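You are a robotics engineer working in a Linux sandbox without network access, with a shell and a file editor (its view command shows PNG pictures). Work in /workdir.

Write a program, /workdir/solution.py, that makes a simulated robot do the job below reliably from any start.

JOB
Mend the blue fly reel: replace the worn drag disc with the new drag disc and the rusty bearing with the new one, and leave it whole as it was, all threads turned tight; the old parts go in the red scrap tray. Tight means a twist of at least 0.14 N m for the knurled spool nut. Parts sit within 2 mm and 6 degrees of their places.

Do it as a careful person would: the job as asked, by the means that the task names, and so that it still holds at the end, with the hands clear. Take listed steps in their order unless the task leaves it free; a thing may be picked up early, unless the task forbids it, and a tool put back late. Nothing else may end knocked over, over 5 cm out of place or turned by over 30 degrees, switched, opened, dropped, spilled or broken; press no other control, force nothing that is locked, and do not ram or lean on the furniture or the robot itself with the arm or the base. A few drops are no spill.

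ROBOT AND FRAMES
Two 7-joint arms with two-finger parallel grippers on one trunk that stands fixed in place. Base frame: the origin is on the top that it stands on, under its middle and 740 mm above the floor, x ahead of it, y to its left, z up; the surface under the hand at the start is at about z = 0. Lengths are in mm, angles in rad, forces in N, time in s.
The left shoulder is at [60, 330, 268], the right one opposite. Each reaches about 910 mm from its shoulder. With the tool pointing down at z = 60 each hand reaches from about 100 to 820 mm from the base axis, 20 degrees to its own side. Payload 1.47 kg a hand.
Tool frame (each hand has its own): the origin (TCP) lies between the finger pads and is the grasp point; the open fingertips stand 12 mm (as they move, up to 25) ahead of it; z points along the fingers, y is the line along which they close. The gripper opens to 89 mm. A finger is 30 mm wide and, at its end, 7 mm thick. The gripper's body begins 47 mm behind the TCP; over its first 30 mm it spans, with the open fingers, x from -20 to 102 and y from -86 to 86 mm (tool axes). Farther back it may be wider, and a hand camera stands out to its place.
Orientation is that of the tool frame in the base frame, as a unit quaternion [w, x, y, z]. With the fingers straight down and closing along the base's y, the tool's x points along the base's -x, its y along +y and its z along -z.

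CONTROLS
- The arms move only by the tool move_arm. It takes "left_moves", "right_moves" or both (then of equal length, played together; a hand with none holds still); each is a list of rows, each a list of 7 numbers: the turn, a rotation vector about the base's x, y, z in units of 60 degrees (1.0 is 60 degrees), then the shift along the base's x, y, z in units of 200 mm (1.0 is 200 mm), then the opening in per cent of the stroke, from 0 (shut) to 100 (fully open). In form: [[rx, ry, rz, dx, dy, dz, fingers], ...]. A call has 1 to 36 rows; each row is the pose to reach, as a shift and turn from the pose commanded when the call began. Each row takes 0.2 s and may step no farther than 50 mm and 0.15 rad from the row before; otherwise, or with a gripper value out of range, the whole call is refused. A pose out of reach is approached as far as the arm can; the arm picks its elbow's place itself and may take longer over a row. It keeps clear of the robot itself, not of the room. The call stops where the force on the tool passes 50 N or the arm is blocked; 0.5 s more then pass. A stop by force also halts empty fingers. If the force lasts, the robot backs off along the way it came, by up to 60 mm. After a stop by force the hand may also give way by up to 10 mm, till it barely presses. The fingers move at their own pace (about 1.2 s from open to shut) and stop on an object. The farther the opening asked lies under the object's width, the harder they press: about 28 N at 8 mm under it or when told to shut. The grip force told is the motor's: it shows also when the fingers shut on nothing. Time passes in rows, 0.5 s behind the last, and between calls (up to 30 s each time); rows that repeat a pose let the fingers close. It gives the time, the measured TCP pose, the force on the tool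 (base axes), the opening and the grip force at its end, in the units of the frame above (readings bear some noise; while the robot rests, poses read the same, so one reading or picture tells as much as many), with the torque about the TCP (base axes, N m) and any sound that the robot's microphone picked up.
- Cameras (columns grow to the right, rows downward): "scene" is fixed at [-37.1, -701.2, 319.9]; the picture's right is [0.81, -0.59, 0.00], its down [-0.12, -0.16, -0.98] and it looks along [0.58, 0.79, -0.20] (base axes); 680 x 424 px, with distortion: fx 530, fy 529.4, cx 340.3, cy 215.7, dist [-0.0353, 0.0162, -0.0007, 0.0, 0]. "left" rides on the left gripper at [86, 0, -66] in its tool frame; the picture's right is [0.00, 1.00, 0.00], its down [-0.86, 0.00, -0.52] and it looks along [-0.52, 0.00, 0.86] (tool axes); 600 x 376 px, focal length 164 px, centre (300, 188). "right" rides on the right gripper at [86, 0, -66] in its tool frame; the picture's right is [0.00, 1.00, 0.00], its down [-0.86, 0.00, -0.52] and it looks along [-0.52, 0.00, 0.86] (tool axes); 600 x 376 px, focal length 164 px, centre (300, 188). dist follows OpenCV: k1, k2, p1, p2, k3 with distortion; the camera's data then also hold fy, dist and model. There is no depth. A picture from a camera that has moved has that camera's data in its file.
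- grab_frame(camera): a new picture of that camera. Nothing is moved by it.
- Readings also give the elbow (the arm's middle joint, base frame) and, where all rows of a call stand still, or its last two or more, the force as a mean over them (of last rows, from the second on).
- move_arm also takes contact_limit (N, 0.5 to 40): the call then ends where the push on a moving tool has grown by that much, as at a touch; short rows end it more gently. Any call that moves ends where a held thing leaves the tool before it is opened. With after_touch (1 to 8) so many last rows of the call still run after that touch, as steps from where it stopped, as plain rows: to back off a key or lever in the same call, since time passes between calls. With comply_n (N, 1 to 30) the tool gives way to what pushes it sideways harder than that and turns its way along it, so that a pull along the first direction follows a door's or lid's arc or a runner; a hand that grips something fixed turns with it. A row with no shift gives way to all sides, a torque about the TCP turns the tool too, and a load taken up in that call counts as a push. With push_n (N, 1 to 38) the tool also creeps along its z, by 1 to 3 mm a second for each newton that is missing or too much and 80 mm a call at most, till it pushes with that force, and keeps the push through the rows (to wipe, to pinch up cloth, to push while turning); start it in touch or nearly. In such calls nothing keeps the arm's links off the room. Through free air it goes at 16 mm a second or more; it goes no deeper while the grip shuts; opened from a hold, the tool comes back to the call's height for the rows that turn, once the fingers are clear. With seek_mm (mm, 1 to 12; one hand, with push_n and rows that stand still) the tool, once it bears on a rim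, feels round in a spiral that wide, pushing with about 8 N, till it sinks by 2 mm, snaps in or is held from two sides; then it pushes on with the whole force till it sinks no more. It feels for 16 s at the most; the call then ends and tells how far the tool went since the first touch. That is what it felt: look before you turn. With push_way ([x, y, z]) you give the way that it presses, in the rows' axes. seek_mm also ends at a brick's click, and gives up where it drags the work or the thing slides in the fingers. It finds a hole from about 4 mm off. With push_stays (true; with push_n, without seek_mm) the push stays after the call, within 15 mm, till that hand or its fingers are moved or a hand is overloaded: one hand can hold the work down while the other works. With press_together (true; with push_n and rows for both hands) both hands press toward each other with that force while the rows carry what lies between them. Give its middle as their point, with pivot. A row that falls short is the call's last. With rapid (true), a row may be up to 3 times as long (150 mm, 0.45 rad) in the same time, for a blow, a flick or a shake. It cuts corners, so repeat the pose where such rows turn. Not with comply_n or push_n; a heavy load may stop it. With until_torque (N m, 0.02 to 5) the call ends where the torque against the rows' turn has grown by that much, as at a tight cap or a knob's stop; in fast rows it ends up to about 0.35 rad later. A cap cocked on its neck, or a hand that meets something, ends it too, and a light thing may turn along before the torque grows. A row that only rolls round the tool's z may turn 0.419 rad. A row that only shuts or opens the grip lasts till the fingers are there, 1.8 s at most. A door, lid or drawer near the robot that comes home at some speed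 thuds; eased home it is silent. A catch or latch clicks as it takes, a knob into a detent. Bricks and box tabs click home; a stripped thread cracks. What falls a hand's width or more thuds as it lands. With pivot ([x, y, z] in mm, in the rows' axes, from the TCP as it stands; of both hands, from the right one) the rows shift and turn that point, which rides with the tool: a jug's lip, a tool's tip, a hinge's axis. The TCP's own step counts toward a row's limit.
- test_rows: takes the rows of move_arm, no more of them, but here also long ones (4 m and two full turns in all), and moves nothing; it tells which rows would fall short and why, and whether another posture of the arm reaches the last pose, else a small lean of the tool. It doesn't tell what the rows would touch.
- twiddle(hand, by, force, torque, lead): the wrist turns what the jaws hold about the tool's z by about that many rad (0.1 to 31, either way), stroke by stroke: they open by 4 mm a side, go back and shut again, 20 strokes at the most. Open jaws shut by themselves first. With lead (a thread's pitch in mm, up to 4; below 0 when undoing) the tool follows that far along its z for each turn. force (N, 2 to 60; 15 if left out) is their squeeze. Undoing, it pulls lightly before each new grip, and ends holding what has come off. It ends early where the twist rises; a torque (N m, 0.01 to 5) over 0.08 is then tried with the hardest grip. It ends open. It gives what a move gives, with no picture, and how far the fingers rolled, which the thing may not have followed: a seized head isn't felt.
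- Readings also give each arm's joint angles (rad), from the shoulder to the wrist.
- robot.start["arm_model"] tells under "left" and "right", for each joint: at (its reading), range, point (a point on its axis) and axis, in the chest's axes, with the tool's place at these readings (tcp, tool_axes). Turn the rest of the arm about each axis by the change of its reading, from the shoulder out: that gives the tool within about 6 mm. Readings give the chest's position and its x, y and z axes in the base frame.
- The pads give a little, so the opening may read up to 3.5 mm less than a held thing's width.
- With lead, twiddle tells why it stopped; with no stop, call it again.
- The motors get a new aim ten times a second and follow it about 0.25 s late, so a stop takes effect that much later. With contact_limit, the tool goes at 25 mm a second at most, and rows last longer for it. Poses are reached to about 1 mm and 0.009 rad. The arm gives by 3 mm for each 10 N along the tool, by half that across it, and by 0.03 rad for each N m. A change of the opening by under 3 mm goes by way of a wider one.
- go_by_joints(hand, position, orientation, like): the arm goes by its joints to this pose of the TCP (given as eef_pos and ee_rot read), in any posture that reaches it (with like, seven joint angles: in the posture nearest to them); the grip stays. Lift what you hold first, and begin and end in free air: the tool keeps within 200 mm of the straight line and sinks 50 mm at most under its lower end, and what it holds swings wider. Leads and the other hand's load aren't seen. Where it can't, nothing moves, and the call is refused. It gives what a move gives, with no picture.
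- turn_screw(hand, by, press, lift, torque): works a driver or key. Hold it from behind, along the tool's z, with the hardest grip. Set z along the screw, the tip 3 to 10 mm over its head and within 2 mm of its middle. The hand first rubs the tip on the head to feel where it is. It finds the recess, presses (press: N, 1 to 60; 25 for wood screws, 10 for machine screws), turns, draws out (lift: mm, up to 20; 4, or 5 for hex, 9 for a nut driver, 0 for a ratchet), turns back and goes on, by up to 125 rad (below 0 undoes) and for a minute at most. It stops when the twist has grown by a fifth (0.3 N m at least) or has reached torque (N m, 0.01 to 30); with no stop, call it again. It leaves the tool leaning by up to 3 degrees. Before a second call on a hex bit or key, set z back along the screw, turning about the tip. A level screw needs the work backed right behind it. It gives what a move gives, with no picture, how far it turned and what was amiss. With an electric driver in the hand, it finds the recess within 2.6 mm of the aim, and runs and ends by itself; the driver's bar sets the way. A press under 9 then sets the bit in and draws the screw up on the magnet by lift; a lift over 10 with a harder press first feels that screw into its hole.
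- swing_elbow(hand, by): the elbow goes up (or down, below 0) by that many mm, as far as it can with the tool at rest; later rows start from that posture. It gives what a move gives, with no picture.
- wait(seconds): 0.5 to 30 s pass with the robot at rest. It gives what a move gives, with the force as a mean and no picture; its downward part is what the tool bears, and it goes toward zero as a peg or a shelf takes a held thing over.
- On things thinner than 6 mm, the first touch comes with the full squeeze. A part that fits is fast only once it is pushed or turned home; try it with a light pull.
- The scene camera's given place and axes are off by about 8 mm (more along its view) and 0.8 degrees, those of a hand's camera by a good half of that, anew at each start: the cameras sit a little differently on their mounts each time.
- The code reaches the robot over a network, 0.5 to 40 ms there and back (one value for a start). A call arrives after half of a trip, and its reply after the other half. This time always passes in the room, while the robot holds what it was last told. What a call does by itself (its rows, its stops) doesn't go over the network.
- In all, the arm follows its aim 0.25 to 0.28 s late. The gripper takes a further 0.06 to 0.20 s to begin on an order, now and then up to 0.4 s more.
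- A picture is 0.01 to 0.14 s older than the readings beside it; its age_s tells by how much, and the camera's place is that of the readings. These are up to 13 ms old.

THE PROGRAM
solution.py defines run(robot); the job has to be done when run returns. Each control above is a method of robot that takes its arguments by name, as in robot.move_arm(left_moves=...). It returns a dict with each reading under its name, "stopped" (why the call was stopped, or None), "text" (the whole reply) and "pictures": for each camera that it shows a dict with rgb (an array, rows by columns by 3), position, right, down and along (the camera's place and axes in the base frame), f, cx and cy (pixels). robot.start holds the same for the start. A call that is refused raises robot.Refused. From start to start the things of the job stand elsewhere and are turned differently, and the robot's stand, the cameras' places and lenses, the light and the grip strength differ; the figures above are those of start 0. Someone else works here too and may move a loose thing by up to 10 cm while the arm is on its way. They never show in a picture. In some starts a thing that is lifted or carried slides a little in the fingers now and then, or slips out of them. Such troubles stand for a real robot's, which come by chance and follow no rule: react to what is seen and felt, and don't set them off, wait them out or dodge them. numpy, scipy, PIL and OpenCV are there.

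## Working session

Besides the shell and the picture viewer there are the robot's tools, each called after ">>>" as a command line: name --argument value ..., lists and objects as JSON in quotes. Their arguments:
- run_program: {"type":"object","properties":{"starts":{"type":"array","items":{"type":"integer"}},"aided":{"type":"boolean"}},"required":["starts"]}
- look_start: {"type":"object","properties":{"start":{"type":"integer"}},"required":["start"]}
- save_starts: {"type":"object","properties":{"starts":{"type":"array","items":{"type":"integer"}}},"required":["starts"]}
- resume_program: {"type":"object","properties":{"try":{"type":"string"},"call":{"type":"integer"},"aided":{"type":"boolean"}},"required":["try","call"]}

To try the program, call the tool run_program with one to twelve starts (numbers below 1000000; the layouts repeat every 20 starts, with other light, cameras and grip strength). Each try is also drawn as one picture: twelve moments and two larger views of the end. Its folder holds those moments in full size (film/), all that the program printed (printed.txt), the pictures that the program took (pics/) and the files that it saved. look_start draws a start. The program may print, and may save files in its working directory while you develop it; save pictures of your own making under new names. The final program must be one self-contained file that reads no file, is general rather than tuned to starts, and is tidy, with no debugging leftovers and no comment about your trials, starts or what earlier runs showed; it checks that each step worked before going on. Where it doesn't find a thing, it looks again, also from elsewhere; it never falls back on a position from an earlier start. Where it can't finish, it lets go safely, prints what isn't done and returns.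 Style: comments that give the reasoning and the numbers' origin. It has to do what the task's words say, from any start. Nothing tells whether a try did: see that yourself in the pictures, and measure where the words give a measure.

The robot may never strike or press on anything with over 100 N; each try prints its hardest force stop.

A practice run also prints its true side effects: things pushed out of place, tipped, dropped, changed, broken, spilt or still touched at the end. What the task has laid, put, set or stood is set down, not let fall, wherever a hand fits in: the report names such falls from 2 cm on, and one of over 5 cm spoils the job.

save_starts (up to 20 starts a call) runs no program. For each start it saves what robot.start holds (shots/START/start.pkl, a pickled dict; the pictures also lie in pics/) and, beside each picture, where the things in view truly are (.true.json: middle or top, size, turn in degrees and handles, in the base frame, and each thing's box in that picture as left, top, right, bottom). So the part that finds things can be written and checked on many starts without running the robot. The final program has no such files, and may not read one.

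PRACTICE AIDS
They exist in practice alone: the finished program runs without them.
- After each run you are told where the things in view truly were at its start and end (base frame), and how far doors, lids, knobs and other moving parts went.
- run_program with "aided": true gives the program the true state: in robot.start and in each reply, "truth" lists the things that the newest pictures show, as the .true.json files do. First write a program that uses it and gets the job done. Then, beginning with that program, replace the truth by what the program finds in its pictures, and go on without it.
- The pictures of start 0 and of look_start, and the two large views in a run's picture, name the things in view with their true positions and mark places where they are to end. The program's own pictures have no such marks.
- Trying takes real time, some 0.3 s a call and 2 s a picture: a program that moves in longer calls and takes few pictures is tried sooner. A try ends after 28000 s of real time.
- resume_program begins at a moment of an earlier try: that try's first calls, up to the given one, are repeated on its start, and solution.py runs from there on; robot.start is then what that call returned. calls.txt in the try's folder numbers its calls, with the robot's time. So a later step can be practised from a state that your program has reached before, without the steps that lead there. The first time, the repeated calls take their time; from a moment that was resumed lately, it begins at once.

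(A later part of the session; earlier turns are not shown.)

```bash
cd /workdir; cut -c1-250 runs/014_start3/log.txt | head -40; echo ------; cut -c1-220 runs/015_start38/log.txt | tail -60
```

```text
[1 661] [1.6, -0.571, -0.878, 1.442, -0.483, 2.039, 0.48]
[2 662]   . swing_elbow l by=100 [418.1, 297.5, 500.9] h-6 F [0.2, 0.1, 0.0] g 33.1 el [62.0, 396.0, 554.0] j [1.1, -0.3, -0.7, 0.2]  left hand out of reach, approached as far as the arm can: row 1
[2 662] [1.072, -0.339, -0.696, 1.47, -0.229, 1.929, 0.225]
[3 664]   . move_arm l left_mo=6 [391.7, 106.6, 478.3] h-34 F [0.0, 0.2, 0.5] g 33.1 el [86.0, 343.0, 564.0] j [1.2, -0.2, -0.5, 0.1] 
[4 665] [1.208, -0.168, -0.522, 1.463, -0.086, 1.822, 0.075]
[5 666]   . swing_elbow l by=100 [391.7, 106.8, 477.9] h-34 F [-0.6, 0.1, 1.0] g 33.1 el [86.0, 343.0, 564.0] j [1.2, -0.2, -0.5, 0.1]  left hand out of reach, approached as far as the arm can: row 1
[5 666] [1.208, -0.168, -0.522, 1.463, -0.086, 1.822, 0.075]
[6 667]   . go_by_joints l positio=3 orienta=4 like=7 [391.9, 106.6, 477.6] h-34 F [0.0, 0.3, -1.1] g 33.1 el [71.0, 326.0, 566.0] j [0.6, -0.1, -0.0, -0.0] 
[6 667] [0.599, -0.141, -0.005, 1.466, 0.0, 1.817, -0.002]
[6 667] [0.567, -0.251, -0.363, 1.475, -0.091, 1.901, 0.094]
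[7 668]   . swing_elbow r by=100 [418.7, -297.4, 501.3] h5 F [0.0, -1.0, 0.4] g 88.8 el [47.0, -359.0, 566.0] j [0.6, -0.3, -0.4, 0.1]  right hand out of reach, approached as far as the arm can: row 1
[7 668] [0.567, -0.251, -0.363, 1.475, -0.091, 1.901, 0.094]
[7 668] END cpu 1
------
[3 884] PIC v001 yaws 
[3 884] YAWS [('reel spoo', -71.0), ('knurled s', 18.0)]
[5 886] PIC v002 _expn 
[5 886] handle 110.0
[6 887]   . move_arm r right_m=1 [199.1, 50.5, 115.5] h32 F [0.9, 0.5, 0.3] g 25.8 el [71.0, -288.0, 563.0] j [0.7, -0.0, 0.6, 0.6] 
[7 890]   . move_arm r right_m=12 [184.3, 86.3, 114.9] h110 F [-0.8, 0.7, 0.0] g 25.8 el [93.0, -269.0, 558.0] j [0.7, 0.1, 0.6, -0.6] 
[8 892]   . move_arm r right_m=8 contact=4 [183.8, 84.6, 92.6] h110 F [0.1, 0.0, 0.2] g 25.8 el [103.0, -259.0, 553.0] j [0.7, 0.1, 0.6, -0.6] 
[9 894]   . move_arm r right_m=1 [183.8, 84.6, 92.6] h110 F [0.1, -0.7, 0.1] g 12.5 el [103.0, -259.0, 553.0] j [0.7, 0.1, 0.6, -0.6] 
[10 896]   . move_arm r right_m=9 contact=3 [197.6, 88.0, 93.1] h91 F [-0.4, -0.1, 0.8] g 12.5 el [108.0, -255.0, 553.0] j [0.7, 0.1, 0.6, -0.3] 
[11 897]   . move_arm r right_m=1 [197.6, 88.0, 93.0] h91 F [0.5, 0.3, 0.5] g 25.8 el [108.0, -255.0, 553.0] j [0.7, 0.1, 0.6, -0.3] 
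[12 898]   . move_arm r right_m=1 [197.2, 86.9, 115.2] h91 F [-0.4, 0.2, -0.1] g 25.8 el [91.0, -267.0, 556.0] j [0.7, 0.1, 0.6, -0.3] 
[13 899]   . move_arm r right_m=2 [197.3, 50.4, 114.2] h91 F [-0.3, -0.6, 0.3] g 25.8 el [65.0, -290.0, 562.0] j [0.7, -0.0, 0.6, -0.4] 
[15 900] PIC v003 yaws 
[15 900] YAWS [('reel spoo', -88.0), ('knurled s', 18.0)]
[16 901]   . move_arm r right_m=1 [197.2, 50.3, 114.1] h91 F [-0.5, 0.2, 1.1] g 35.7 el [65.0, -290.0, 562.0] j [0.7, -0.0, 0.6, -0.4] 
[17 902]   . move_arm r right_m=4 [198.0, 49.8, 115.0] h70 F [0.9, -0.3, 0.1] g 35.7 el [65.0, -290.0, 562.0] j [0.7, -0.0, 0.6, -0.0] 
[18 903]   . move_arm r right_m=1 [197.9, 49.7, 114.8] h70 F [0.2, -0.4, 0.3] g 35.7 el [65.0, -290.0, 562.0] j [0.7, -0.0, 0.6, -0.0] 
[19 904]   . move_arm r right_m=2 contact=6 [198.3, 50.4, 108.7] h70 F [0.2, -0.1, -0.1] g 35.7 el [72.0, -288.0, 560.0] j [0.7, -0.0, 0.6, -0.0] 
[20 905]   . move_arm r right_m=3 contact=6 [197.9, 49.4, 95.0] h70 F [-0.7, -0.3, -0.1] g 35.7 el [80.0, -280.0, 563.0] j [0.7, 0.0, 0.6, -0.0] 
[21 906]   . move_arm r right_m=1 [198.3, 50.3, 95.0] h70 F [-0.5, 0.4, -0.3] g 35.7 el [82.0, -278.0, 560.0] j [0.7, 0.0, 0.6, -0.0] 
[25 910] T0 0.007
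[26 912]   . move_arm r right_m=1 [198.2, 50.3, 95.0] h70 F [-1.9, 0.8, 0.8] g 27.5 el [78.0, -279.0, 560.0] j [0.7, 0.0, 0.6, 0.0] 
[30 916] T0 0.000
[31 916]   . move_arm r right_m=1 [198.1, 50.3, 95.0] h70 F [-1.2, -0.3, 0.0] g 27.5 el [78.0, -279.0, 560.0] j [0.7, 0.0, 0.6, 0.0] 
[35 921] T 1 -0.227
[36 921]   . move_arm r right_m=1 [198.1, 50.2, 95.0] h72 F [0.3, 3.1, -0.5] g 27.5 el [79.0, -282.0, 561.0] j [0.7, 0.0, 0.6, -0.0] 
[40 926] T 2 -0.210
[41 926]   . move_arm r right_m=1 [198.1, 50.3, 95.0] h73 F [0.2, 2.1, 1.6] g 27.5 el [79.0, -282.0, 561.0] j [0.7, 0.0, 0.6, -0.0] 
[45 930] T 3 -0.235
[46 931]   . move_arm r right_m=1 [198.1, 50.1, 95.0] h74 F [0.8, 1.8, 4.6] g 27.5 el [77.0, -278.0, 562.0] j [0.7, 0.0, 0.6, -0.1] 
[50 935] T 4 -0.217
[51 936]   . move_arm r right_m=1 [198.1, 50.3, 95.0] h76 F [0.2, 1.9, 1.3] g 27.5 el [78.0, -280.0, 561.0] j [0.7, 0.0, 0.6, -0.1] 
[55 940] T 6 -0.217
[56 941]   . move_arm r right_m=1 [198.1, 50.2, 95.0] h78 F [0.8, 1.3, 3.9] g 27.5 el [78.0, -280.0, 561.0] j [0.7, 0.0, 0.6, -0.1] 
[60 945] T 8 -0.235
[61 946]   . move_arm r right_m=1 [198.2, 50.3, 94.9] h80 F [-0.3, 3.1, 2.5] g 27.5 el [79.0, -281.0, 559.0] j [0.7, 0.0, 0.6, -0.2] 
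[65 950] T 10 -0.203
[66 951]   . move_arm r right_m=1 [198.1, 50.2, 94.9] h83 F [-0.6, 1.9, 4.7] g 27.5 el [80.0, -279.0, 563.0] j [0.7, 0.0, 0.6, -0.2] 
[70 955] T 13 -0.195
[71 956]   . move_arm r right_m=1 [198.1, 50.2, 94.9] h86 F [-0.8, 2.9, 1.5] g 27.5 el [80.0, -279.0, 563.0] j [0.7, 0.0, 0.6, -0.3] 
[75 960] T 16 -0.155
[76 961]   . move_arm r right_m=1 [198.1, 50.3, 94.9] h90 F [-2.2, 0.8, 5.3] g 27.5 el [78.0, -281.0, 562.0] j [0.7, 0.0, 0.6, -0.4] 
[80 965] T 20 -0.135
[82 966] PIC v004 yaws 
[82 966] YAWS [('reel spoo', -88.0), ('knurled s', 37.0)]
[82 966] END cpu 1
```

```bash
cd /workdir; cat src/10_head.py src/20_arm.py
```

```text
"""Mend the blue fly reel: swap its drag disc and its bearing.

The leaflet stacks the parts on the spindle in this order: drag disc (on a square seat), clutch
plate, bearing, spool, nut.  The program takes them off from the top, lays the good ones on free
table and the old ones in the tray, and builds the stack up again with the new ones.

Everything is found with the hand cameras, whose mounts are first calibrated on the reel.  A loose
thing is looked at again right before it is gripped, and each step is checked by the fingers'
opening, by the height at which the part bears, and in a picture.

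Lengths are in mm, angles in rad, forces in N, all in the base frame unless said otherwise.
"""
from dataclasses import dataclass
from itertools import product
from typing import NamedTuple

import cv2
import numpy as np
from scipy import ndimage
from scipy.optimize import least_squares
from scipy.spatial.transform import Rotation

# The reel on its board, measured in pictures and by touch.  The reel's own frame has its origin on
# the spindle and its x towards the block that holds the reel's foot.
BOARD_FRONT, BOARD_BACK, BOARD_HALF_WIDTH, BOARD_TOP = -62.0, 95.0, 85.0, 10.0
FRAME_RADIUS, FRAME_FLOOR = 46.0, 25.0
SPINDLE_TOP = 74.0
REEL_TOP = 78.0
SPOOL_FACE = 56.0
SPOOL_RING = 27.0             # radius of the blue line on the spool's face
HANDLE_ORBIT = 38.0           # from the spool's axis to its handle and its brass counterweight
THREAD_PITCH = 1.25
NUT_TORQUE = 0.23             # N m: the 0.14 asked for, plus four times the noise of the reading

TRAY_HALF = (70.0, 50.0)
TRAY_FLOOR, TRAY_RIM = 4.0, 22.0
LEAFLET_TOP = 265.0           # the tallest thing on the table

SHOULDER = (60.0, 330.0, 268.0)     # the left one
STROKE = 89.0                 # the gripper's full opening
ARM_SPAN = 635.0              # shoulder to wrist: 649 by the arm model, less a margin
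ARM_FOLD = 125.0              # the least level distance of the wrist from the shoulder
WRIST_IN_TOOL = (76.0, 247.0)  # the wrist lies so far beside the tool's axis and behind the TCP
OVER_LEAFLET = 330.0          # a TCP height at which even the held spool clears the leaflet
OVER_REEL = 90.0              # the height of whatever hangs lowest while the hand travels
CAMERA_OUT = 86.0             # from the tool's axis to the hand camera
MOUNT_SPREAD = np.array([4.0] * 3 + [0.008] * 3)     # how far that camera may sit off, as told

# Colours as ranges of lightness, warmth and greenness beside the grey table (see View).  They are
# wide enough for both the lamp's glare and the hand's shadow.
GREY = ((-1.2, 0.35), (-0.2, 0.3), (-0.09, 0.09))
WOOD = ((-0.4, 1.0), (0.22, 0.9), (0.0, 0.2))
CORK = ((-0.8, 1.2), (0.3, 1.1), (-0.04, 0.17))
BLUE = ((-2.5, 1.5), (-3.0, -0.35), (-0.2, 0.25))
SEAL = ((-0.6, 1.5), (-1.0, -0.03), (-0.3, 0.0))
STEEL = ((0.08, 2.0), (-0.4, 0.38), (-0.14, 0.06))
RED = ((-1.5, 1.0), (0.6, 3.0), (-1.0, -0.22))
BRASS = ((-2.0, 1.5), (0.3, 3.0), (0.17, 1.0))
RUST = ((-3.0, -0.15), (0.3, 1.6), (-0.26, 0.05))
WORN = ((-3.0, -0.35), (0.0, 0.8), (-0.12, 0.1))


class GiveUp(Exception):
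    """The job cannot go on."""


class Setback(Exception):
    """A step did not work out; it can be tried again after a new look."""


def unit(angle):
    return np.stack([np.cos(angle), np.sin(angle)], -1)


def angle_of(vector):
    return float(np.arctan2(vector[1], vector[0]))


def wrap(angle, period=2 * np.pi):
    return (angle + period / 2) % period - period / 2


def turned(points, angle):
    c, s = np.cos(angle), np.sin(angle)
    return np.asarray(points, float) @ np.array([[c, s], [-s, c]])


def at_height(xy, z):
    xy = np.asarray(xy, float)
    return np.concatenate([xy, np.broadcast_to(z, xy.shape[:-1])[..., None]], -1)


def length(vectors):
    return np.linalg.norm(vectors, axis=-1)


def from_lines(point, start, ends):
    """The distance of a point from the straight lines between a start and each of the ends."""
    ways = ends - start
    along = np.clip(ways @ (point - start) / (length(ways) ** 2 + 1), 0, 1)
    return length(start + ways * along[..., None] - point)


def best(rated):
    """Of tuples that begin with a merit, the one with the greatest."""
    return max(rated, key=lambda found: found[0])


class Place(NamedTuple):
    """Where a thing lies on the table and how it is turned."""
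    xy: np.ndarray
    yaw: float

    def to_base(self, points):
        return self.xy + turned(points, self.yaw)

    def box_distance(self, xy, half, middle=(0.0, 0.0)):
        """Distance of points from a rectangle that is given in this frame; negative inside."""
        beyond = np.abs(turned(xy - self.xy, -self.yaw) - middle) - half
        return length(np.maximum(beyond, 0)) + np.minimum(beyond.max(-1), 0)


def board_distance(reel, xy):
    return reel.box_distance(xy, ((BOARD_BACK - BOARD_FRONT) / 2, BOARD_HALF_WIDTH),
                             ((BOARD_BACK + BOARD_FRONT) / 2, 0.0))


class Band(NamedTuple):
    """A ring on a part's face, with the least share of it that a colour covers."""
    colour: tuple
    radii: tuple
    cover: float = 0.7


@dataclass(eq=False)
class Part:
    """A round part of the reel.  Its heights count from its own underside."""
    name: str
    outline: tuple            # radius and height of its outer edges, up to the edge of its face
    height: float
    width: float              # diameter at which it is gripped
    grip_height: float        # height of the fingertips when it is gripped
    seat: float               # z of its underside in the whole reel
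    bands: tuple              # the colours by which it is known
    rings: tuple = ()         # radii of further edges on its face
    period: float = 0.0       # the turn after which it sits the same again; 0 if any turn will do
    on_spindle: bool = True
    xy: np.ndarray = None     # where it was last known to be
    level: float = 0.0        # z of its underside there
    yaw: float = 0.0          # how far it is turned from the way it sits in the reel

    def __post_init__(self):
        self.radius, self.face = np.max(self.outline, 0)

    @property
    def foot(self):
        return at_height(self.xy, self.level)


def reel_parts():
    """The five parts in the order in which they come off, and then the two new ones."""
    bearing = dict(outline=((11, 0), (10.8, 6.6)), height=7.0, width=22.0, grip_height=1.3, seat=45.3)
    disc = dict(outline=((25, 0), (24.3, 8.5)), height=9.0, width=50.0, grip_height=1.6, seat=25.0)
    return [
        Part("spool nut", ((14, 0), (13.8, 7.5), (11.6, 11.6)), height=12.0, width=28.0, grip_height=3.0, seat=66.0,
             bands=(Band(BLUE, (0, 11)),)),
        Part("spool", ((43, 0), (49.5, 28)), height=48.0, width=25.0, grip_height=30.0, seat=28.0,
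             bands=(Band(STEEL, (30, 48), 0.6),), rings=(26.0, 28.0), period=2 * np.pi),
        Part("rusty bearing", **bearing, bands=(Band(RUST, (5, 10)),)),
        Part("clutch plate", ((23.5, 0), (23.5, 2.6)), height=11.0, width=18.7, grip_height=4.8, seat=34.0,
             bands=(Band(BRASS, (11, 21)),), period=2 * np.pi),
        Part("worn drag disc", **disc, bands=(Band(WORN, (13, 23)),)),
        Part("new drag disc", **disc, bands=(Band(CORK, (13, 23)),), rings=(11.0,), period=np.pi / 2,
             on_spindle=False),
        Part("new bearing", **bearing, bands=(Band(SEAL, (6, 8.5), 0.4), Band(STEEL, (8.8, 10.3), 0.5)),
             rings=(5.9, 8.4), on_spindle=False)]
# ------------------------------------------------------------------------------------------ arms

def tip_length(gap):
    """How far the fingertips stand ahead of the TCP: they swing on 55 mm links, 12 mm when open."""
    return np.sqrt(55.0 ** 2 - (gap / 2 - 8.9) ** 2) - 29.75


class Pose(NamedTuple):
    """A tool pose with the fingers down.  The camera stands out towards heading, and a lean tips
    the fingers that way too, about the line along which they close."""
    xy: np.ndarray
    z: float
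    heading: float
    lean: float = 0.0

    @property
    def position(self):
        return at_height(self.xy, self.z)

    @property
    def rotation(self):
        return Rotation.from_euler("ZXY", [self.heading, np.pi, self.lean])

    def at(self, z):
        return self._replace(z=z)


class Hand:
    """One arm.  Rows count from the commanded pose, which the readings only give to about 1 mm,
    so the hand keeps its own estimate of it: the aim."""

    def __init__(self, robot, side, readings):
        self.robot, self.side, self.readings = robot, side, readings
        self.sign = 1 if side == "left" else -1
        self.shoulder = np.array([SHOULDER[0], SHOULDER[1] * self.sign])
        self.opening = STROKE
        self.mount = np.zeros(6)      # the camera's error: shift and turn in its own axes
        self.barred = []              # places that it turned out not to get to
        self.aim_position, self.aim_rotation = self.position, self.rotation

    def read(self, name):
        return self.readings[f"{self.side}_{name}"]

    @property
    def position(self):
        return np.array(self.read("eef_pos"), float)

    @property
    def rotation(self):
        return Rotation.from_quat(np.roll(self.read("ee_rot"), -1))

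    @property
    def gap(self):
        return self.read("finger_gap")

    @property
    def pose(self):
        """The measured pose, its heading counted from the arm's own direction as the wrist is."""
        xy, x_axis = self.position[:2], self.rotation.apply([1, 0, 0])
        near = self.azimuth(xy) + self.sign * self.read("joint angles")[6] / 2
        return Pose(xy, self.position[2], near + wrap(angle_of(x_axis) - near), np.arcsin(x_axis[2]))

    def azimuth(self, xy):
        return angle_of(xy - self.shoulder)

    def distance(self, xy):
        return length(xy - self.shoulder)

    def ceiling(self, xy, lean=0.0):
        """The greatest TCP height over xy that the arm spans, or -inf if it spans none."""
        out, up = turned([-WRIST_IN_TOOL[0], WRIST_IN_TOOL[1]], lean)
        wrist = self.distance(xy) + out
        return SHOULDER[2] - up + np.sqrt(ARM_SPAN ** 2 - wrist ** 2) if ARM_FOLD < wrist < ARM_SPAN else -np.inf

    def leans(self, xy, z):
        """The three least leans with which the hand gets to a place: outward where the arm is too
        short, inward where it does not fold far enough."""
        leans = np.radians([0, 6, 10, 14, 18, 22, 26, 30]) * np.sign(self.distance(xy) - 450)
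        return [lean for lean in leans if self.ceiling(xy, lean) >= z][:3]

    def strain(self, xy):
        """How ill places suit this arm.  Far out it is stretched; close in, the elbow swings out
        backwards, where a wall may be; and the trunk or the other arm can be in the way."""
        reach, from_trunk = self.distance(xy), from_lines(np.zeros(2), self.shoulder, xy)
        shortfalls = ((1, reach - 600), (10, reach - 670), (2, 330 - reach), (3, 120 - from_trunk),
                      (3, 270 - length(xy - self.shoulder * [1, -1])),
                      *((30, 60 - length(xy - place)) for place in self.barred))
        return sum(weight * np.maximum(shortfall, 0) for weight, shortfall in shortfalls)

    def call(self, control, **arguments):
        """Runs a control that leaves the commanded pose wherever the tool ended."""
        reply = getattr(self.robot, control)(**arguments)
        self.readings.update(reply)
        self.aim_position, self.aim_rotation = self.position, self.rotation
        return reply

    def rows(self, poses):
        rows, before = [], np.zeros(3)
        for pose in poses:
            turn = (pose.rotation * self.aim_rotation.inv()).as_rotvec()
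            if length(turn - before) > np.pi:       # go on past half a turn, not back round
                turn -= 2 * np.pi * turn / length(turn)
            before = turn
            shift = pose.position - self.aim_position
            opening = np.clip(100 * self.opening / STROKE, 0, 100)
            rows.append([float(v) for v in (*turn / (np.pi / 3), *shift / 200, opening)])
        return {f"{self.side}_moves": rows}

    def play(self, poses, **options):
        """Moves through the poses.  Tells whether the hand got to the last one unhindered."""
        for first in range(0, len(poses), 20):
            piece = poses[first:first + 20]
            if self.call("move_arm", **self.rows(piece), **options)["stopped"]:
                return False
            if length(self.position - piece[-1].position) > 3:      # a swinging elbow makes the tool lag
                self.call("wait", seconds=1.0)
            miss = self.position - piece[-1].position
            twist = (self.rotation * piece[-1].rotation.inv()).as_rotvec()
            if length(miss) > 12 or length(twist) > 0.06:
                return False
            if length(miss) < 3:      # the arm's error has a mean of zero: what stays is the aim's
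                self.aim_position = piece[-1].position + 0.3 * miss
                self.aim_rotation = Rotation.from_rotvec(0.3 * twist) * piece[-1].rotation
        return True

    def nudge(self, shift=(0.0, 0.0, 0.0)):
        """One row that only shifts the tool, or only moves the fingers."""
        row = [0, 0, 0, *(float(v) / 200 for v in shift), float(np.clip(100 * self.opening / STROKE, 0, 100))]
        self.readings.update(self.robot.move_arm(**{f"{self.side}_moves": [row]}))
        self.aim_position = self.aim_position + shift

    def set_gap(self, opening):
        self.opening = opening
        self.nudge()

    def press(self, force, turn=0.0, rows=2, **options):
        """Pushes along the fingers with a force while turning about the vertical."""
        opening = float(100 * self.opening / STROKE)
        moves = [[0, 0, float(turn * k / rows / (np.pi / 3)), 0, 0, 0, opening] for k in range(1, rows + 1)]
        return self.call("move_arm", **{f"{self.side}_moves": moves}, push_n=force, **options)

    def path(self, start, *goals, step=36.0):
        """Poses from start through the goals, on arcs about the shoulder: these keep clear of
        the arm's own base and keep the wrist within its range."""
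        def polar(pose):
            return np.array([self.distance(pose.xy), self.azimuth(pose.xy), *pose[1:]])
        poses = []
        for a, b in zip(map(polar, (start, *goals)), map(polar, goals)):
            change = b - a
            way = length([change[0], change[1] * max(a[0], b[0]), change[2]])
            count = int(max(way / step, length(change[3:]) / 0.12)) + 1     # a row may turn 0.15
            for k in range(1, count + 1):
                reach, azimuth, *rest = a + change * k / count
                poses.append(Pose(self.shoulder + reach * unit(azimuth), *rest))
        return poses

    def go(self, goal, step=36.0, **options):
        now = self.pose
        goal = goal._replace(heading=now.heading + wrap(goal.heading - now.heading))
        return self.play(self.path(now, goal, step=step), **options)

    def settle(self, goal, tolerance=0.5):
        """Brings the measured TCP onto the goal.  The arm keeps its error over steps of less than
        half a mm, so the last of it is taken out with such steps."""
        for _ in range(10):
            miss = goal.position - self.position
            if length(miss * [1, 1, 0.6]) < tolerance:
                return
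            self.nudge(miss * (0.7 if length(miss) > 0.9 else min(1.0, 0.45 / length(miss))))

    def test(self, poses):
        """What the robot has against a path; empty if nothing."""
        sample = [poses[i] for i in np.unique(np.linspace(len(poses) - 1, 0, 30).astype(int))]
        text = self.robot.test_rows(**self.rows(sample))["text"]
        return "" if "every row is in reach" in text else text

    @property
    def wound(self):
        """Whether the shoulder's two upright joints have crept round against each other."""
        return abs(self.read("joint angles")[2]) > 1.7

    def unwind(self):
        """Takes the same pose in the plain posture: the arm in one plane, with the elbow up."""
        like = [-self.sign * self.azimuth(self.pose.xy), 0.0, 0.0, 1.6, 0.0, 1.6, 0.0]
        self.call("go_by_joints", hand=self.side, position=self.read("eef_pos"), orientation=self.read("ee_rot"), like=like)

    def rest_pose(self):
        """High enough for the other arm to work underneath, and inside the shoulders' width."""
        azimuth = -0.09 * self.sign
        return Pose(self.shoulder + 360.0 * unit(azimuth), 500.0, azimuth)

    def look(self):
        """A picture may be older than the pose beside it, so the arm comes to rest first."""
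        self.readings.update(self.robot.wait(seconds=0.5))
        return View(self.robot.grab_frame(camera=self.side)["pictures"][self.side], self)
```

```bash
cd /workdir; cat src/60_crew.py src/50_table.py
```

```text
# ------------------------------------------------------------------------ getting about and looking

def prefer(direction, weight):
    """A cost of headings that grows with their angle from a direction."""
    return lambda heading: weight * abs(wrap(heading - direction))


class Crew:
    """The two hands.  One works at a time, while the other waits high up."""

    def __init__(self, robot, bench):
        readings = dict(robot.start)
        self.hands = [Hand(robot, side, readings) for side in ("right", "left")]
        self.hand, self.bench = self.hands[0], bench
        self.held = None          # the part in the fingers
        self.hang = 0.0           # how far its underside is below the TCP
        self.held_lean = 0.0      # the hand's lean at which that part is level
        self.seen = []            # the loose things in the newest picture
        self.start_views = [View(robot.start["pictures"][hand.side], hand) for hand in self.hands
                            if hand.side in robot.start["pictures"]]

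    @property
    def travel_height(self):
        return OVER_REEL + (self.hang if self.held else tip_length(20.0))

    def best_hand(self, *places):
        """The working hand, unless the other one is clearly better placed."""
        return min(self.hands, key=lambda hand: sum(map(hand.strain, places)) + 60 * (hand is not self.hand))

    def use(self, hand):
        if hand is not self.hand:
            self.rest()
            self.hand = hand

    def rest(self):
        pose = self.hand.rest_pose()
        self.approach(pose.xy, pose.z, cost=prefer(pose.heading, 100))

    def rise(self):
        """Straight up to the travel height, gently while something may still be in the way."""
        hand = self.hand
        start = hand.pose
        top = min(self.travel_height, max(hand.ceiling(start.xy, start.lean), start.z))
        for _ in range(3):
            if hand.pose.z > top - 3 or hand.go(start.at(top), step=10, contact_limit=20):
                return

    def stances(self, xy, z, low, shift, headings, cost):
        """Poses over a place, best first: with room round the hand down to the height low, the
        wrist not near its stop, and no more turning or leaning than needed."""
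        hand, rated = self.hand, []
        azimuth = hand.azimuth(xy)
        for heading in [azimuth, *np.radians(np.arange(0, 360, 15))] if headings is None else headings:
            tcp = xy - shift * unit(heading)
            leans = [self.held_lean] if self.held else hand.leans(tcp, z)
            for lean, wrist in product(leans, wrap(heading - azimuth) + np.array([-2 * np.pi, 0, 2 * np.pi])):
                # A lean only helps along the arm; the elbow helps the wrist a little past its stop.
                if abs(wrist) < (0.3 if lean else 3.6) and hand.ceiling(tcp, lean) >= z:
                    pose = Pose(tcp, z, azimuth + wrist, lean)
                    room = self.bench.room_for_hand(pose.at(low), hand.opening, self.held)
                    rated.append((3 * max(0, 30 - room) + 100 * max(0, abs(wrist) - 2.6) + 3 * abs(wrist)
                                  + 5 * abs(pose.heading - hand.pose.heading) + 500 * np.sqrt(abs(lean))
                                  + 0.2 * hand.strain(tcp) + cost(heading), pose))
        return [pose for _, pose in sorted(rated, key=lambda pair: pair[0])]

    def routes(self, goal):
        """Paths to a pose, best first: direct, drawn in towards the shoulder, or over everything."""
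        hand, start = self.hand, self.hand.pose

        def drawn_in(pose, reach, z):
            xy = hand.shoulder + min(reach, hand.distance(pose.xy)) * unit(hand.azimuth(pose.xy))
            return Pose(xy, z, pose.heading, *hand.leans(xy, z)[:1])

        def vias(reach, z):
            return [drawn_in(start, reach, z), drawn_in(goal, reach, z)]

        def toll(path):                   # what slips out over bare table is easy to pick up again
            over_things = self.bench.level_at(np.array([pose.xy for pose in path])) > 0
            return len(path) + (5 * over_things.sum() if self.held else 0)

        nearer, top = min(hand.distance(start.xy), hand.distance(goal.xy)), max(start.z, goal.z)
        options = [[], [start._replace(heading=goal.heading)], [goal._replace(heading=start.heading)],
                   vias(np.inf, top), *(vias(max(nearer - k, 250), top) for k in (0, 80, 160)),
                   vias(600, max(top, OVER_LEAFLET))]
        paths = [hand.path(start, *option, goal) for option in options]
        rooms = [self.room_along(path) for path in paths]
        return sorted((path for path, room in zip(paths, rooms) if room >= min(25.0, max(rooms)) - 5), key=toll)

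    def approach(self, xy, z=None, low=None, shift=0.0, headings=None, cost=lambda heading: 0.0):
        """Brings the hand over a place, in a pose from which it can go straight down to low.
        With a shift, the point over the place lies that far from the tool towards the camera."""
        hand = self.hand
        z = z or self.travel_height
        low = low or z
        self.rise()
        for goal in self.stances(xy, z, low, shift, headings, cost):
            for path in self.routes(goal):
                objection = hand.test(path + hand.path(goal, goal.at(low)))
                if not objection:
                    self.travel(path)
                    return goal
                if "no clear posture" in objection:
                    break
        hand.barred.append(xy)
        raise Setback(f"the {hand.side} hand cannot get to {np.round(xy)}")

    def room_along(self, path):
        return min(self.bench.room_for_hand(pose, self.hand.opening, self.held) for pose in path)

    def travel(self, path):
        """Follows a path, feeling its way if it is not known to be clear."""
        arrived = self.hand.play(path, **({} if self.room_along(path) > 5 else {"contact_limit": 6}))
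        self.check_hold()
        if not arrived:
            raise Setback(f"the {self.hand.side} hand was held up on its way")

    def check_hold(self):
        """The fingers are told to shut 10 mm under a part's width, and do so if it is gone."""
        if self.held and self.hand.gap < self.held.width - 5:
            part, self.held = self.held, None
            part.xy = self.hand.pose.xy
            raise Setback(f"the {part.name} has left the fingers")

    def look(self, view=None, lost=None):
        """Takes a picture and notes where it shows the tray and the loose parts.  Unless a part
        is lost, it can only have been moved by about 100 mm, and not onto the reel."""
        bench, view = self.bench, view or self.hand.look()
        tray = spot_tray(view)
        bench.tray = tray or bench.tray
        bench.add(view)
        rated = []
        for part in bench.parts:
            if part.on_spindle or part is self.held:
                continue
            for merit, foot in spot_part(view, part, bench.level_at):
                moved = 100.0 if part.xy is None or part is lost else length(foot[:2] - part.xy)
                if moved < 130 and (part is lost or foot[2] <= max(part.level, TRAY_FLOOR)):
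                    rated.append((merit + 0.25 * (moved < 20), part, foot))
        self.seen = []
        for merit, part, foot in sorted(rated, key=lambda found: -found[0]):
            taken = any(other is part or length(other.foot - foot) < other.radius for other in self.seen)
            if merit > 0.55 and not taken and not on_robot(foot[:2]):       # other shapes stay under 0.5
                part.xy, part.level = foot[:2], foot[2]
                self.seen.append(part)
        self.seen += ["tray"] if tray else []
        return view

    def sweep(self, near=None, lost=None):
        """Takes one picture after another: from both sides of a place, then all over the table."""
        bench, places = self.bench, []
        if near is not None:
            z = 230.0 if bench.lookup(bench.from_tall, near) > 60 else OVER_LEAFLET
            hand = self.hand if self.held else self.best_hand(near)
            places += [(hand, near, z, turn) for turn in (1.5, -1.5)]
        for hand in sorted(self.hands, key=lambda hand: hand is not self.hand)[:1 if self.held else 2]:
            for reach, azimuth in ((330, 0.9), (330, 0.2), (600, 0.6), (600, 0.0), (400, -0.7)):
                xy = hand.shoulder + reach * unit(-hand.sign * azimuth)
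                if bench.lookup(bench.from_edge, xy) > 120:
                    places.append((hand, xy, OVER_LEAFLET, 0.0))
        for hand, xy, z, turn in places:
            self.use(hand)
            try:
                self.approach(xy, z, shift=50.0, cost=prefer(hand.azimuth(xy) + turn, 60))
            except Setback:
                continue
            yield self.look(lost=lost)

    def search(self, thing, last=None):
        """Looks for the tray or a part till a picture shows it."""
        if not any(thing in self.seen for _ in self.sweep(last, thing)):
            raise GiveUp(f"the {getattr(thing, 'name', thing)} is nowhere to be seen")

    def find_reel(self):
        """Brings both hands to rest, and looks for the reel on the way and then from nearer by."""
        found = [spot_reel(self.look(view)) for view in self.start_views]
        for hand in self.hands:           # up first: the hands may start close to each other
            hand.go(hand.pose.at(min(hand.rest_pose().z, hand.ceiling(hand.pose.xy))))
        for hand in sorted(self.hands, key=lambda hand: -hand.sign * hand.position[1]):
            self.hand = hand
            self.rest()
            found.append(spot_reel(self.look()))
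        merit, place = best(found)
        views = self.sweep(place.xy if merit > 0.25 else None)
        while merit < 0.45:               # a board that is half out of the picture stays under that
            view = next(views, None)
            if view is None:
                raise GiveUp("the reel is nowhere to be seen")
            merit, place = spot_reel(view)
        self.bench.reel = place
        self.bench.redraw()

    def measure_reel(self):
        """Calibrates the working hand's camera and the reel's place from three sides or more."""
        hand, views = self.hand, []
        for turn, z, shift in ((0.0, 170, 40), (2.1, 115, 0), (-2.1, 115, 0), (-1.0, 130, 0), (1.0, 130, 0)):
            xy = self.bench.reel.xy
            self.approach(xy, z, shift=shift, cost=prefer(hand.azimuth(xy) + turn, 200))
            views.append(self.look())
            place, misfit = calibrate(hand, views)
            if misfit < 0.3:              # a good fit leaves a tenth of a pixel
                self.bench.reel = place
                if len(views) >= 3:
                    return views[0]
            else:
                views.pop()
                hand.mount = np.zeros(6)
        raise GiveUp("the reel cannot be measured")


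# ------------------------------------------------------------------------------------- the bench

def on_robot(xy):
    """Whether places lie on the feet of the trunk and the arms."""
    return (length(xy) < 55) | (np.hypot(xy[..., 0] - SHOULDER[0], np.abs(xy[..., 1]) - SHOULDER[1]) < 75)


class Bench:
    """What stands where.  Whatever was never seen as bare table and is no known low thing counts
    as being as tall as the leaflet, and beyond the table's edge there may be a wall."""
    CELL = 5.0

    def __init__(self, parts):
        self.parts = parts
        self.reel = self.tray = None
        self.cells = grid(np.array([350.0, 0.0]), 750.0, self.CELL)
        self.bare = np.zeros(self.cells.shape[:2], bool)
        self.from_tall = self.from_edge = np.zeros(self.bare.shape)

    def depth_in(self, region):
        return self.CELL * (ndimage.distance_transform_edt(region) - ndimage.distance_transform_edt(~region))

    def add(self, view):
        # Flat rays are left out, as a pixel covers too much table there, and so are those that
        # meet an arm, whose shaded white passes for table.
        camera = view.position
        usable = length(self.cells - camera[:2]) < 1.5 * camera[2]
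        for y in (-SHOULDER[1], SHOULDER[1]):
            usable &= from_lines(np.array([SHOULDER[0], y]), camera[:2], self.cells) > 70
        self.bare |= usable & (view.sample(view.table, at_height(self.cells, 0.0)) > 0.5)
        self.redraw()

    def redraw(self):
        low = self.bare.copy()
        if self.reel:
            low |= board_distance(self.reel, self.cells) < 20
        if self.tray:
            low |= self.tray.box_distance(self.cells, TRAY_HALF) < 15
        labels, _ = ndimage.label(~low)
        low |= np.bincount(labels.ravel())[labels] * self.CELL ** 2 < 80 ** 2      # small parts
        self.from_tall = self.depth_in(low & ~on_robot(self.cells))
        if low.any():
            hull = cv2.convexHull(cv2.findNonZero(np.uint8(low)))
            self.from_edge = self.depth_in(cv2.fillConvexPoly(np.uint8(low), hull, 1) > 0)

    def level_at(self, xy):
        """The height of what a loose part would lie on at these places."""
        level = np.zeros(xy.shape[:-1])
        if self.tray:
            level[self.tray.box_distance(xy, TRAY_HALF) < 0] = TRAY_FLOOR
        if self.reel:
            out = length(xy - self.reel.xy)
            level[board_distance(self.reel, xy) < 0] = BOARD_TOP
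            level[out < FRAME_RADIUS] = FRAME_FLOOR
            for part in self.parts:
                if part.on_spindle:
                    level = np.where(out < part.radius, np.maximum(level, part.seat + part.face), level)
        return level

    def in_tray(self, part):
        return part.level == TRAY_FLOOR and self.tray.box_distance(part.xy, TRAY_HALF) < -part.radius

    def lookup(self, field, xy):
        index = np.clip(np.round((xy - self.cells[0, 0]) / self.CELL).astype(int), 0, len(field) - 1)
        return field[index[..., 0], index[..., 1]]

    def room(self, points, but):
        """For each point, the level distance to the nearest thing that stands as high as it."""
        xy, z = points[..., :2], points[..., 2]
        things = [(self.lookup(self.from_tall, xy), LEAFLET_TOP), (self.lookup(self.from_edge, xy), np.inf)]
        if self.reel and "reel" not in but:
            things += [(board_distance(self.reel, xy), BOARD_TOP),
                       (self.reel.box_distance(xy, (65.0, 50.0), (15.0, 0.0)), REEL_TOP)]     # with its block
        if self.tray:
            things.append((np.abs(self.tray.box_distance(xy, TRAY_HALF) + 3) - 3, TRAY_RIM))
        things += [(length(xy - part.xy) - part.radius, part.level + part.height) for part in self.parts
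                   if part not in but and part.xy is not None and not part.on_spindle]
        return np.min([np.where(z < 1.1 * top, distance, np.inf) for distance, top in things], 0)

    def room_for_hand(self, pose, gap, held):
        """The least room round the fingers, their links, the gripper's body and the camera."""
        tip, half = tip_length(gap), gap / 2
        outline = [(x, y, z) for y, z in ((half, tip), (half + 7, tip), (half + 20, tip - 30), (half + 42, -30))
                   for x in (-15, 0, 15)] + [(-35, 50, -47), (60, 25, -47), (105, 25, -47)]
        outline = np.vstack([outline, np.array(outline) * [1, -1, 1]])
        under = [part for part in self.parts if part.xy is not None and length(part.xy - pose.xy) < 2]
        under += ["reel"] if self.reel and length(pose.xy - self.reel.xy) < FRAME_RADIUS else []
        return min(self.room(pose.position + pose.rotation.apply(outline), [held, *under]).min(), 100.0)

    def spots(self, hand, part):
        """Places to lay a part down, best first: near the reel, in easy reach ahead of the robot,
        with room for the fingers, and for the whole hand beside tall things."""
        xy = self.cells[::3, ::3][self.bare[::3, ::3]]
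        beside = self.room(at_height(xy, 0.0), [part]) - part.radius
        merit = (6 * np.minimum(beside, 45) + 30 * np.minimum(beside - 20, 0) - length(xy - self.reel.xy)
                 + 2 * np.minimum(self.lookup(self.from_tall, xy), 110) + 3 * np.minimum(length(xy), 170)
                 + 2 * np.minimum(xy[:, 0], 80) - 2 * hand.strain(xy))
        return xy[np.argsort(-merit)]
```

```bash
cd /workdir; cat src/70_job.py; cat dev/build.sh dev/resume.sh
```

```text
# --------------------------------------------------------------------------------------- the job

class Repair(Crew):
    """The handling of the parts."""

    def __init__(self, robot):
        parts = reel_parts()
        super().__init__(robot, Bench(parts))
        self.nut, self.spool, self.old_bearing, self.clutch, self.old_disc, self.disc, self.bearing = parts
        self.handle = 0.0         # the direction in which the spool's handle stood at first
        self.nut_threaded = True

    def survey(self):
        """Finds everything before the reel is opened."""
        self.find_reel()
        self.use(max(self.hands, key=lambda hand: hand.strain(self.bench.reel.xy) + hand.sign))
        self.measure_reel()
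        self.use(next(hand for hand in self.hands if hand is not self.hand))
        view = self.measure_reel()
        for part in self.bench.parts:
            if part.on_spindle:
                part.xy, part.level = self.bench.reel.xy, part.seat
            elif part.xy is None:
                self.search(part)
        self.handle = spool_turn(view, self.spool)
        if not self.bench.tray:
            self.search("tray")

    def lower(self, goal):
        """Takes the open fingers down round a part; a touch on the way means that they missed."""
        hand = self.hand
        hand.go(goal.at(hand.pose.z))
        for above in (14.0, 1.0):
            if hand.pose.z > goal.z + above + 2:
                hand.go(goal.at(goal.z + above), step=5, contact_limit=6)
            if hand.pose.z > goal.z + above + 3:
                raise Setback("the fingers met something on their way down")
            hand.settle(goal.at(goal.z + above - 1), tolerance=0.6 if above < 2 else 1.5)

    def grip_cost(self, part):
        """Prefers a grip from which the wrist can turn the part the way it sits in the reel, and
        for the spool one with the fingers on either side of its handle's direction."""
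        azimuth = self.hand.azimuth(self.bench.reel.xy)

        def cost(heading):
            wrist = abs(wrap(heading - part.yaw - azimuth, part.period)) if part.period else 0.0
            beside_handle = abs(np.sin(heading - self.handle - part.yaw)) if part is self.spool else 0.0
            return 150 * max(0.0, wrist - 1.6) + 40 * beside_handle
        return cost

    def measure_turn(self, part):
        """The disc's steel hub shows its square only when seen from straight above."""
        self.approach(part.xy, shift=CAMERA_OUT - 15)
        view = self.look()
        if part in self.seen:
            part.yaw = square_turn(view, part)[0] - self.bench.reel.yaw
        return part in self.seen and length(part.xy - view.position[:2]) < 45

    def hover(self, part):
        """Brings the fingers over a part till a picture from there shows it still under them."""
        for _ in range(6):
            self.use(self.best_hand(part.xy, *self.destination(part)))
            self.rise()
            self.hand.set_gap(part.width + (8 if part.level >= FRAME_FLOOR else 14))
            if part is not self.disc or part.on_spindle or self.measure_turn(part):
                before = part.xy
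                pose = self.approach(part.xy, low=part.level + part.grip_height + tip_length(part.width),
                                     cost=self.grip_cost(part))
                if part.on_spindle:
                    return pose
                view = self.look()
                if part is self.spool and part in self.seen:
                    part.yaw = wrap(spool_turn(view, part) - self.handle)
                if part in self.seen and length(part.xy - before) < (3 if part.period else 12):
                    return pose._replace(xy=part.xy)
            if part not in self.seen:
                self.search(part, part.xy)
        raise Setback(f"the {part.name} does not stay in view")

    def destination(self, part):
        old = part in (self.old_bearing, self.old_disc)
        return self.bench.tray.to_base([(-40, 0), (40, 0)]) if old else [self.bench.reel.xy]

    def pick(self, part):
        """Grips a part and lifts it.  Gives the pose of the grip."""
        pose = self.hover(part)
        hand, tip = self.hand, tip_length(part.width)
        # Leaning fingers take the part near their lower corner, which is 15 mm from their middle.
        aside = np.clip(60 * pose.lean, -10, 10)
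        tips = part.foot + [0, 0, part.grip_height + (15 - abs(aside)) * np.sin(abs(pose.lean))]
        tcp = tips - pose.rotation.apply([-aside, 0, tip])
        pose = pose._replace(xy=tcp[:2], z=tcp[2])
        self.lower(pose)
        if part is self.nut and self.nut_threaded:
            hang = hand.pose.z - part.level
            self.unscrew()
        else:
            hand.set_gap(part.width - 10)
            hang = hand.pose.z - part.level
        if abs(hand.gap - part.width) > 3:
            hand.set_gap(part.width + 8)
            raise Setback(f"the fingers did not close on the {part.name}")
        self.held, self.hang, self.held_lean, part.on_spindle = part, hang, pose.lean, False
        part.yaw -= hand.pose.heading           # while it is held, its turn counts from the hand's
        self.rise()
        self.check_hold()
        return pose

    def unscrew(self):
        hand = self.hand
        for _ in range(6):                      # about six turns, and a call manages two and a half
            before = hand.pose.z
            reply = hand.call("twiddle", hand=hand.side, by=-31, force=25, lead=-THREAD_PITCH, torque=0.5)
            self.nut.level = min(self.nut.level + hand.pose.z - before, SPINDLE_TOP)
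            if "come off" in (reply["stopped"] or ""):
                self.nut_threaded = False
                hand.set_gap(self.nut.width - 10)
                return
            hand.opening = hand.gap
        raise Setback("the spool nut does not come off")

    def release(self, spread):
        part, hand = self.held, self.hand
        part.yaw = wrap(part.yaw + hand.pose.heading)
        hand.set_gap(part.width + spread)
        self.held = None
        self.rise()

    def set_down(self, pose, level):
        """Lowers the held part till it bears, and lets go if that is at the height expected."""
        part, hand, z = self.held, self.hand, level + self.hang
        if hand.go(pose.at(z + 5), step=5, contact_limit=4):
            hand.go(pose.at(z - 6), step=1.5, contact_limit=3)
        self.check_hold()
        if hand.pose.z > z + 7:
            raise Setback(f"the {part.name} met something on its way down")
        part.xy, part.level = hand.pose.xy + self.hang * np.tan(pose.lean) * unit(pose.heading), level
        self.release(7)

    def lay_aside(self):
        """Lays the held part on free table."""
        spots = self.bench.spots(self.hand, self.held)
        for _ in range(5):
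            spot, spots = spots[0], spots[length(spots - spots[0]) > 60]
            try:
                pose = self.approach(spot, low=self.hang)
                return self.set_down(pose, 0.0)
            except Setback:
                if not self.held:
                    raise
        raise GiveUp(f"there is no place to lay the {self.held.name} down")

    def put_aside(self, part):
        if part.on_spindle or part.level > 0:
            self.pick(part)
            self.lay_aside()

    def look_at_tray(self):
        for _ in range(4):
            before = self.bench.tray.xy
            self.approach(before, 170.0, shift=50.0)
            self.look()
            if "tray" not in self.seen:
                self.search("tray", before)
            elif length(self.bench.tray.xy - before) < 40:
                return
        raise Setback("the tray does not stay in view")

    def scrap(self, part):
        """Sets an old part down in the tray: the disc in one half, the bearing in the other, with
        the fingers opening along the tray's length."""
        self.pick(part)
        self.look_at_tray()
        tray = self.bench.tray
        spots = [tray.to_base([side * (17 if part is self.old_disc else 34), 0]) for side in (-1, 1)]
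        other = self.old_bearing if part is self.old_disc else self.old_disc
        spot = max(spots, key=lambda xy: length(xy - other.xy) if other in self.seen else -self.hand.distance(xy))
        pose = self.approach(spot, low=TRAY_FLOOR + self.hang, cost=lambda heading: 50 * abs(np.cos(heading - tray.yaw)))
        self.set_down(pose, TRAY_FLOOR)
        self.look_at_tray()
        if part not in self.seen or not self.bench.in_tray(part):
            raise Setback(f"the {part.name} does not show in the tray")

    def present(self, part, cost=lambda heading: 0.0):
        """Fetches a part and holds it just over the spindle, turned as it sits in the reel."""
        if self.pick(part).lean:                # out there the hand had to lean: grip it anew
            self.lay_aside()
            self.pick(part)
        hand = self.hand
        headings = np.arange(0, 6.2, part.period) - part.yaw if part.period else None
        pose = self.approach(self.bench.reel.xy, low=part.seat + self.hang, headings=headings, cost=cost)
        expected = hand.position - [0, 0, self.hang]
        offset = (fit_part(hand.look(), part, expected, 12.0) - expected)[:2] @ unit(pose.heading)
        if abs(offset) > 3.5:
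            raise Setback(f"the {part.name} sits {abs(offset):.0f} mm off in the fingers")
        pose = pose._replace(xy=pose.xy - 0.5 * offset * unit(pose.heading), z=SPINDLE_TOP + 3 + self.hang)
        if hand.go(pose, step=4, contact_limit=4):
            hand.settle(pose)
        self.check_hold()
        return pose

    def check_seated(self, part):
        part.xy, part.level, part.on_spindle = self.bench.reel.xy, part.seat, True
        self.hand.set_gap(STROKE)
        view = self.look()
        foot = fit_part(view, part, part.foot, 2.0)
        if likeness(view, part, foot, slice(2, 8)) < 0.4:      # the spindle hides some of it
            part.on_spindle = False
            raise Setback(f"the {part.name} does not show in its place")
        return view

    def push_on(self, level):
        """Pushes the held part down the spindle, feeling for the hole if it bears above a level.
        Feeling round with a part that is home would only work it out of the fingers."""
        hand = self.hand
        for options in ({}, {"seek_mm": 4}, {"seek_mm": 4}):
            hand.press(5, **options)
            self.check_hold()
            if hand.pose.z - self.hang < level + 2.5:
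                return True
        return False

    def fit(self, part):
        """Puts a part on the spindle; the height at which it bears tells that it is home.  A disc
        that rests on top of its square seat is tried a little turned."""
        pose, hand = self.present(part), self.hand
        for turn in (0, 5, -5, 11, -11) if part is self.disc else (0,):
            if turn:
                hand.go(pose._replace(z=hand.pose.z + 3, heading=pose.heading + np.radians(turn)), step=3)
            if self.push_on(part.seat):
                self.release(7)
                return self.check_seated(part)
        raise Setback(f"the {part.name} does not go down to its seat")

    def screw_on(self, nut):
        """Starts the nut by half a turn under a light push, so that it holds when the fingers
        first open, then runs it down and tightens it."""
        if self.nut_threaded:
            self.pick(nut)
            self.lay_aside()
        reel = self.bench.reel
        self.present(nut, cost=lambda heading: 100 * abs(wrap(heading - self.hand.azimuth(reel.xy) - 1.4)))
        hand = self.hand
        hand.press(6, seek_mm=2)
        self.check_hold()
        hand.press(6, turn=-2.9, rows=10, until_torque=0.12)
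        self.check_hold()
        self.held, self.nut_threaded, nut.on_spindle, nut.xy = None, True, True, reel.xy
        for _ in range(5):
            reply = hand.call("twiddle", hand=hand.side, by=31, force=20, lead=THREAD_PITCH, torque=NUT_TORQUE)
            if reply["stopped"]:
                break
        hand.opening, nut.level = hand.gap, hand.pose.z - self.hang
        self.rise()
        if "torque asked" not in (reply["stopped"] or "") or nut.level > nut.seat + 2:
            raise Setback(f"the spool nut did not run down and tighten ({reply['stopped']})")
        self.check_seated(nut)

    def recover(self, part):
        """Frees the hand after a setback and finds the part again."""
        self.rise()
        if self.held:
            self.lay_aside()
        elif not part.on_spindle:
            self.search(part, part.xy)

    def insist(self, step, part):
        for attempt in range(7):
            try:
                if attempt:
                    self.recover(part)
                return step(part)
            except Setback as setback:
                print(f"Trying again: {setback}.")
        raise GiveUp(f"no attempt with the {part.name} worked")

    def steps(self):
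        return [("take off the", self.put_aside, self.nut), ("take off the", self.put_aside, self.spool),
                ("scrap the", self.scrap, self.old_bearing), ("take off the", self.put_aside, self.clutch),
                ("scrap the", self.scrap, self.old_disc), ("fit the", self.fit, self.disc),
                ("fit the", self.fit, self.clutch), ("fit the", self.fit, self.bearing),
                ("fit the", self.fit, self.spool), ("tighten the", self.screw_on, self.nut)]


def run(robot):
    repair = Repair(robot)
    steps = repair.steps()
    try:
        repair.survey()
        while steps:
            repair.insist(*steps[0][1:])
            steps.pop(0)
        print("The reel is mended and the old parts are in the tray.")
    except (GiveUp, Setback, robot.Refused) as reason:
        print(f"Stopped: {reason}. Not done: {', '.join(f'{verb} {part.name}' for verb, _, part in steps)}.")
    try:
        if repair.held:
            repair.lay_aside()
        repair.rest()
    except (GiveUp, Setback, robot.Refused) as reason:
        print(f"The hand could not be cleared: {reason}.")
#!/bin/sh
# build.sh        -> solution.py with the logging hook;  build.sh final -> without
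cd /workdir; cat src/*.py > solution.py; [ "$1" = final ] || cat dev/hook.py >> solution.py
python -m py_compile solution.py && wc -l solution.py
#!/bin/sh
# resume.sh runs/xxx/stateNNNN.pkl  -> solution.py that starts from that saved state (resume_program at call NNNN)
cd /workdir; dev/build.sh
cat >> solution.py <<EOF
import base64 as _b64
_ST=_pk.loads(_b64.b64decode("$(base64 -w0 $1)"))
def _survey(self):
    b=self.bench
    for p,d in zip(b.parts,_ST['parts']):
        for k in ('on_spindle','xy','level','yaw'): setattr(p,k,d[k])
    b.reel=Place(*_ST['reel']); b.tray=Place(*_ST['tray']); b.bare=np.unpackbits(_ST['bare'])[:b.bare.size].reshape(b.bare.shape)>0
    for h,m in zip(self.hands,_ST['mounts']):
        h.mount=m; h.opening=h.gap
        if h.side==_ST['side']: self.hand=h
    self.handle=_ST['handle']; self.nut_threaded=_ST['nut']; self.look()
Repair.survey=_survey
Repair.steps=lambda s:_steps0(s)[_ST['step']:]
_run1=run
def run(robot):
    robot.start.update(robot.wait(seconds=0.5)); robot.start['pictures']={}; _S['calls']=_ST['calls']+1
    _run1(robot)
EOF
```

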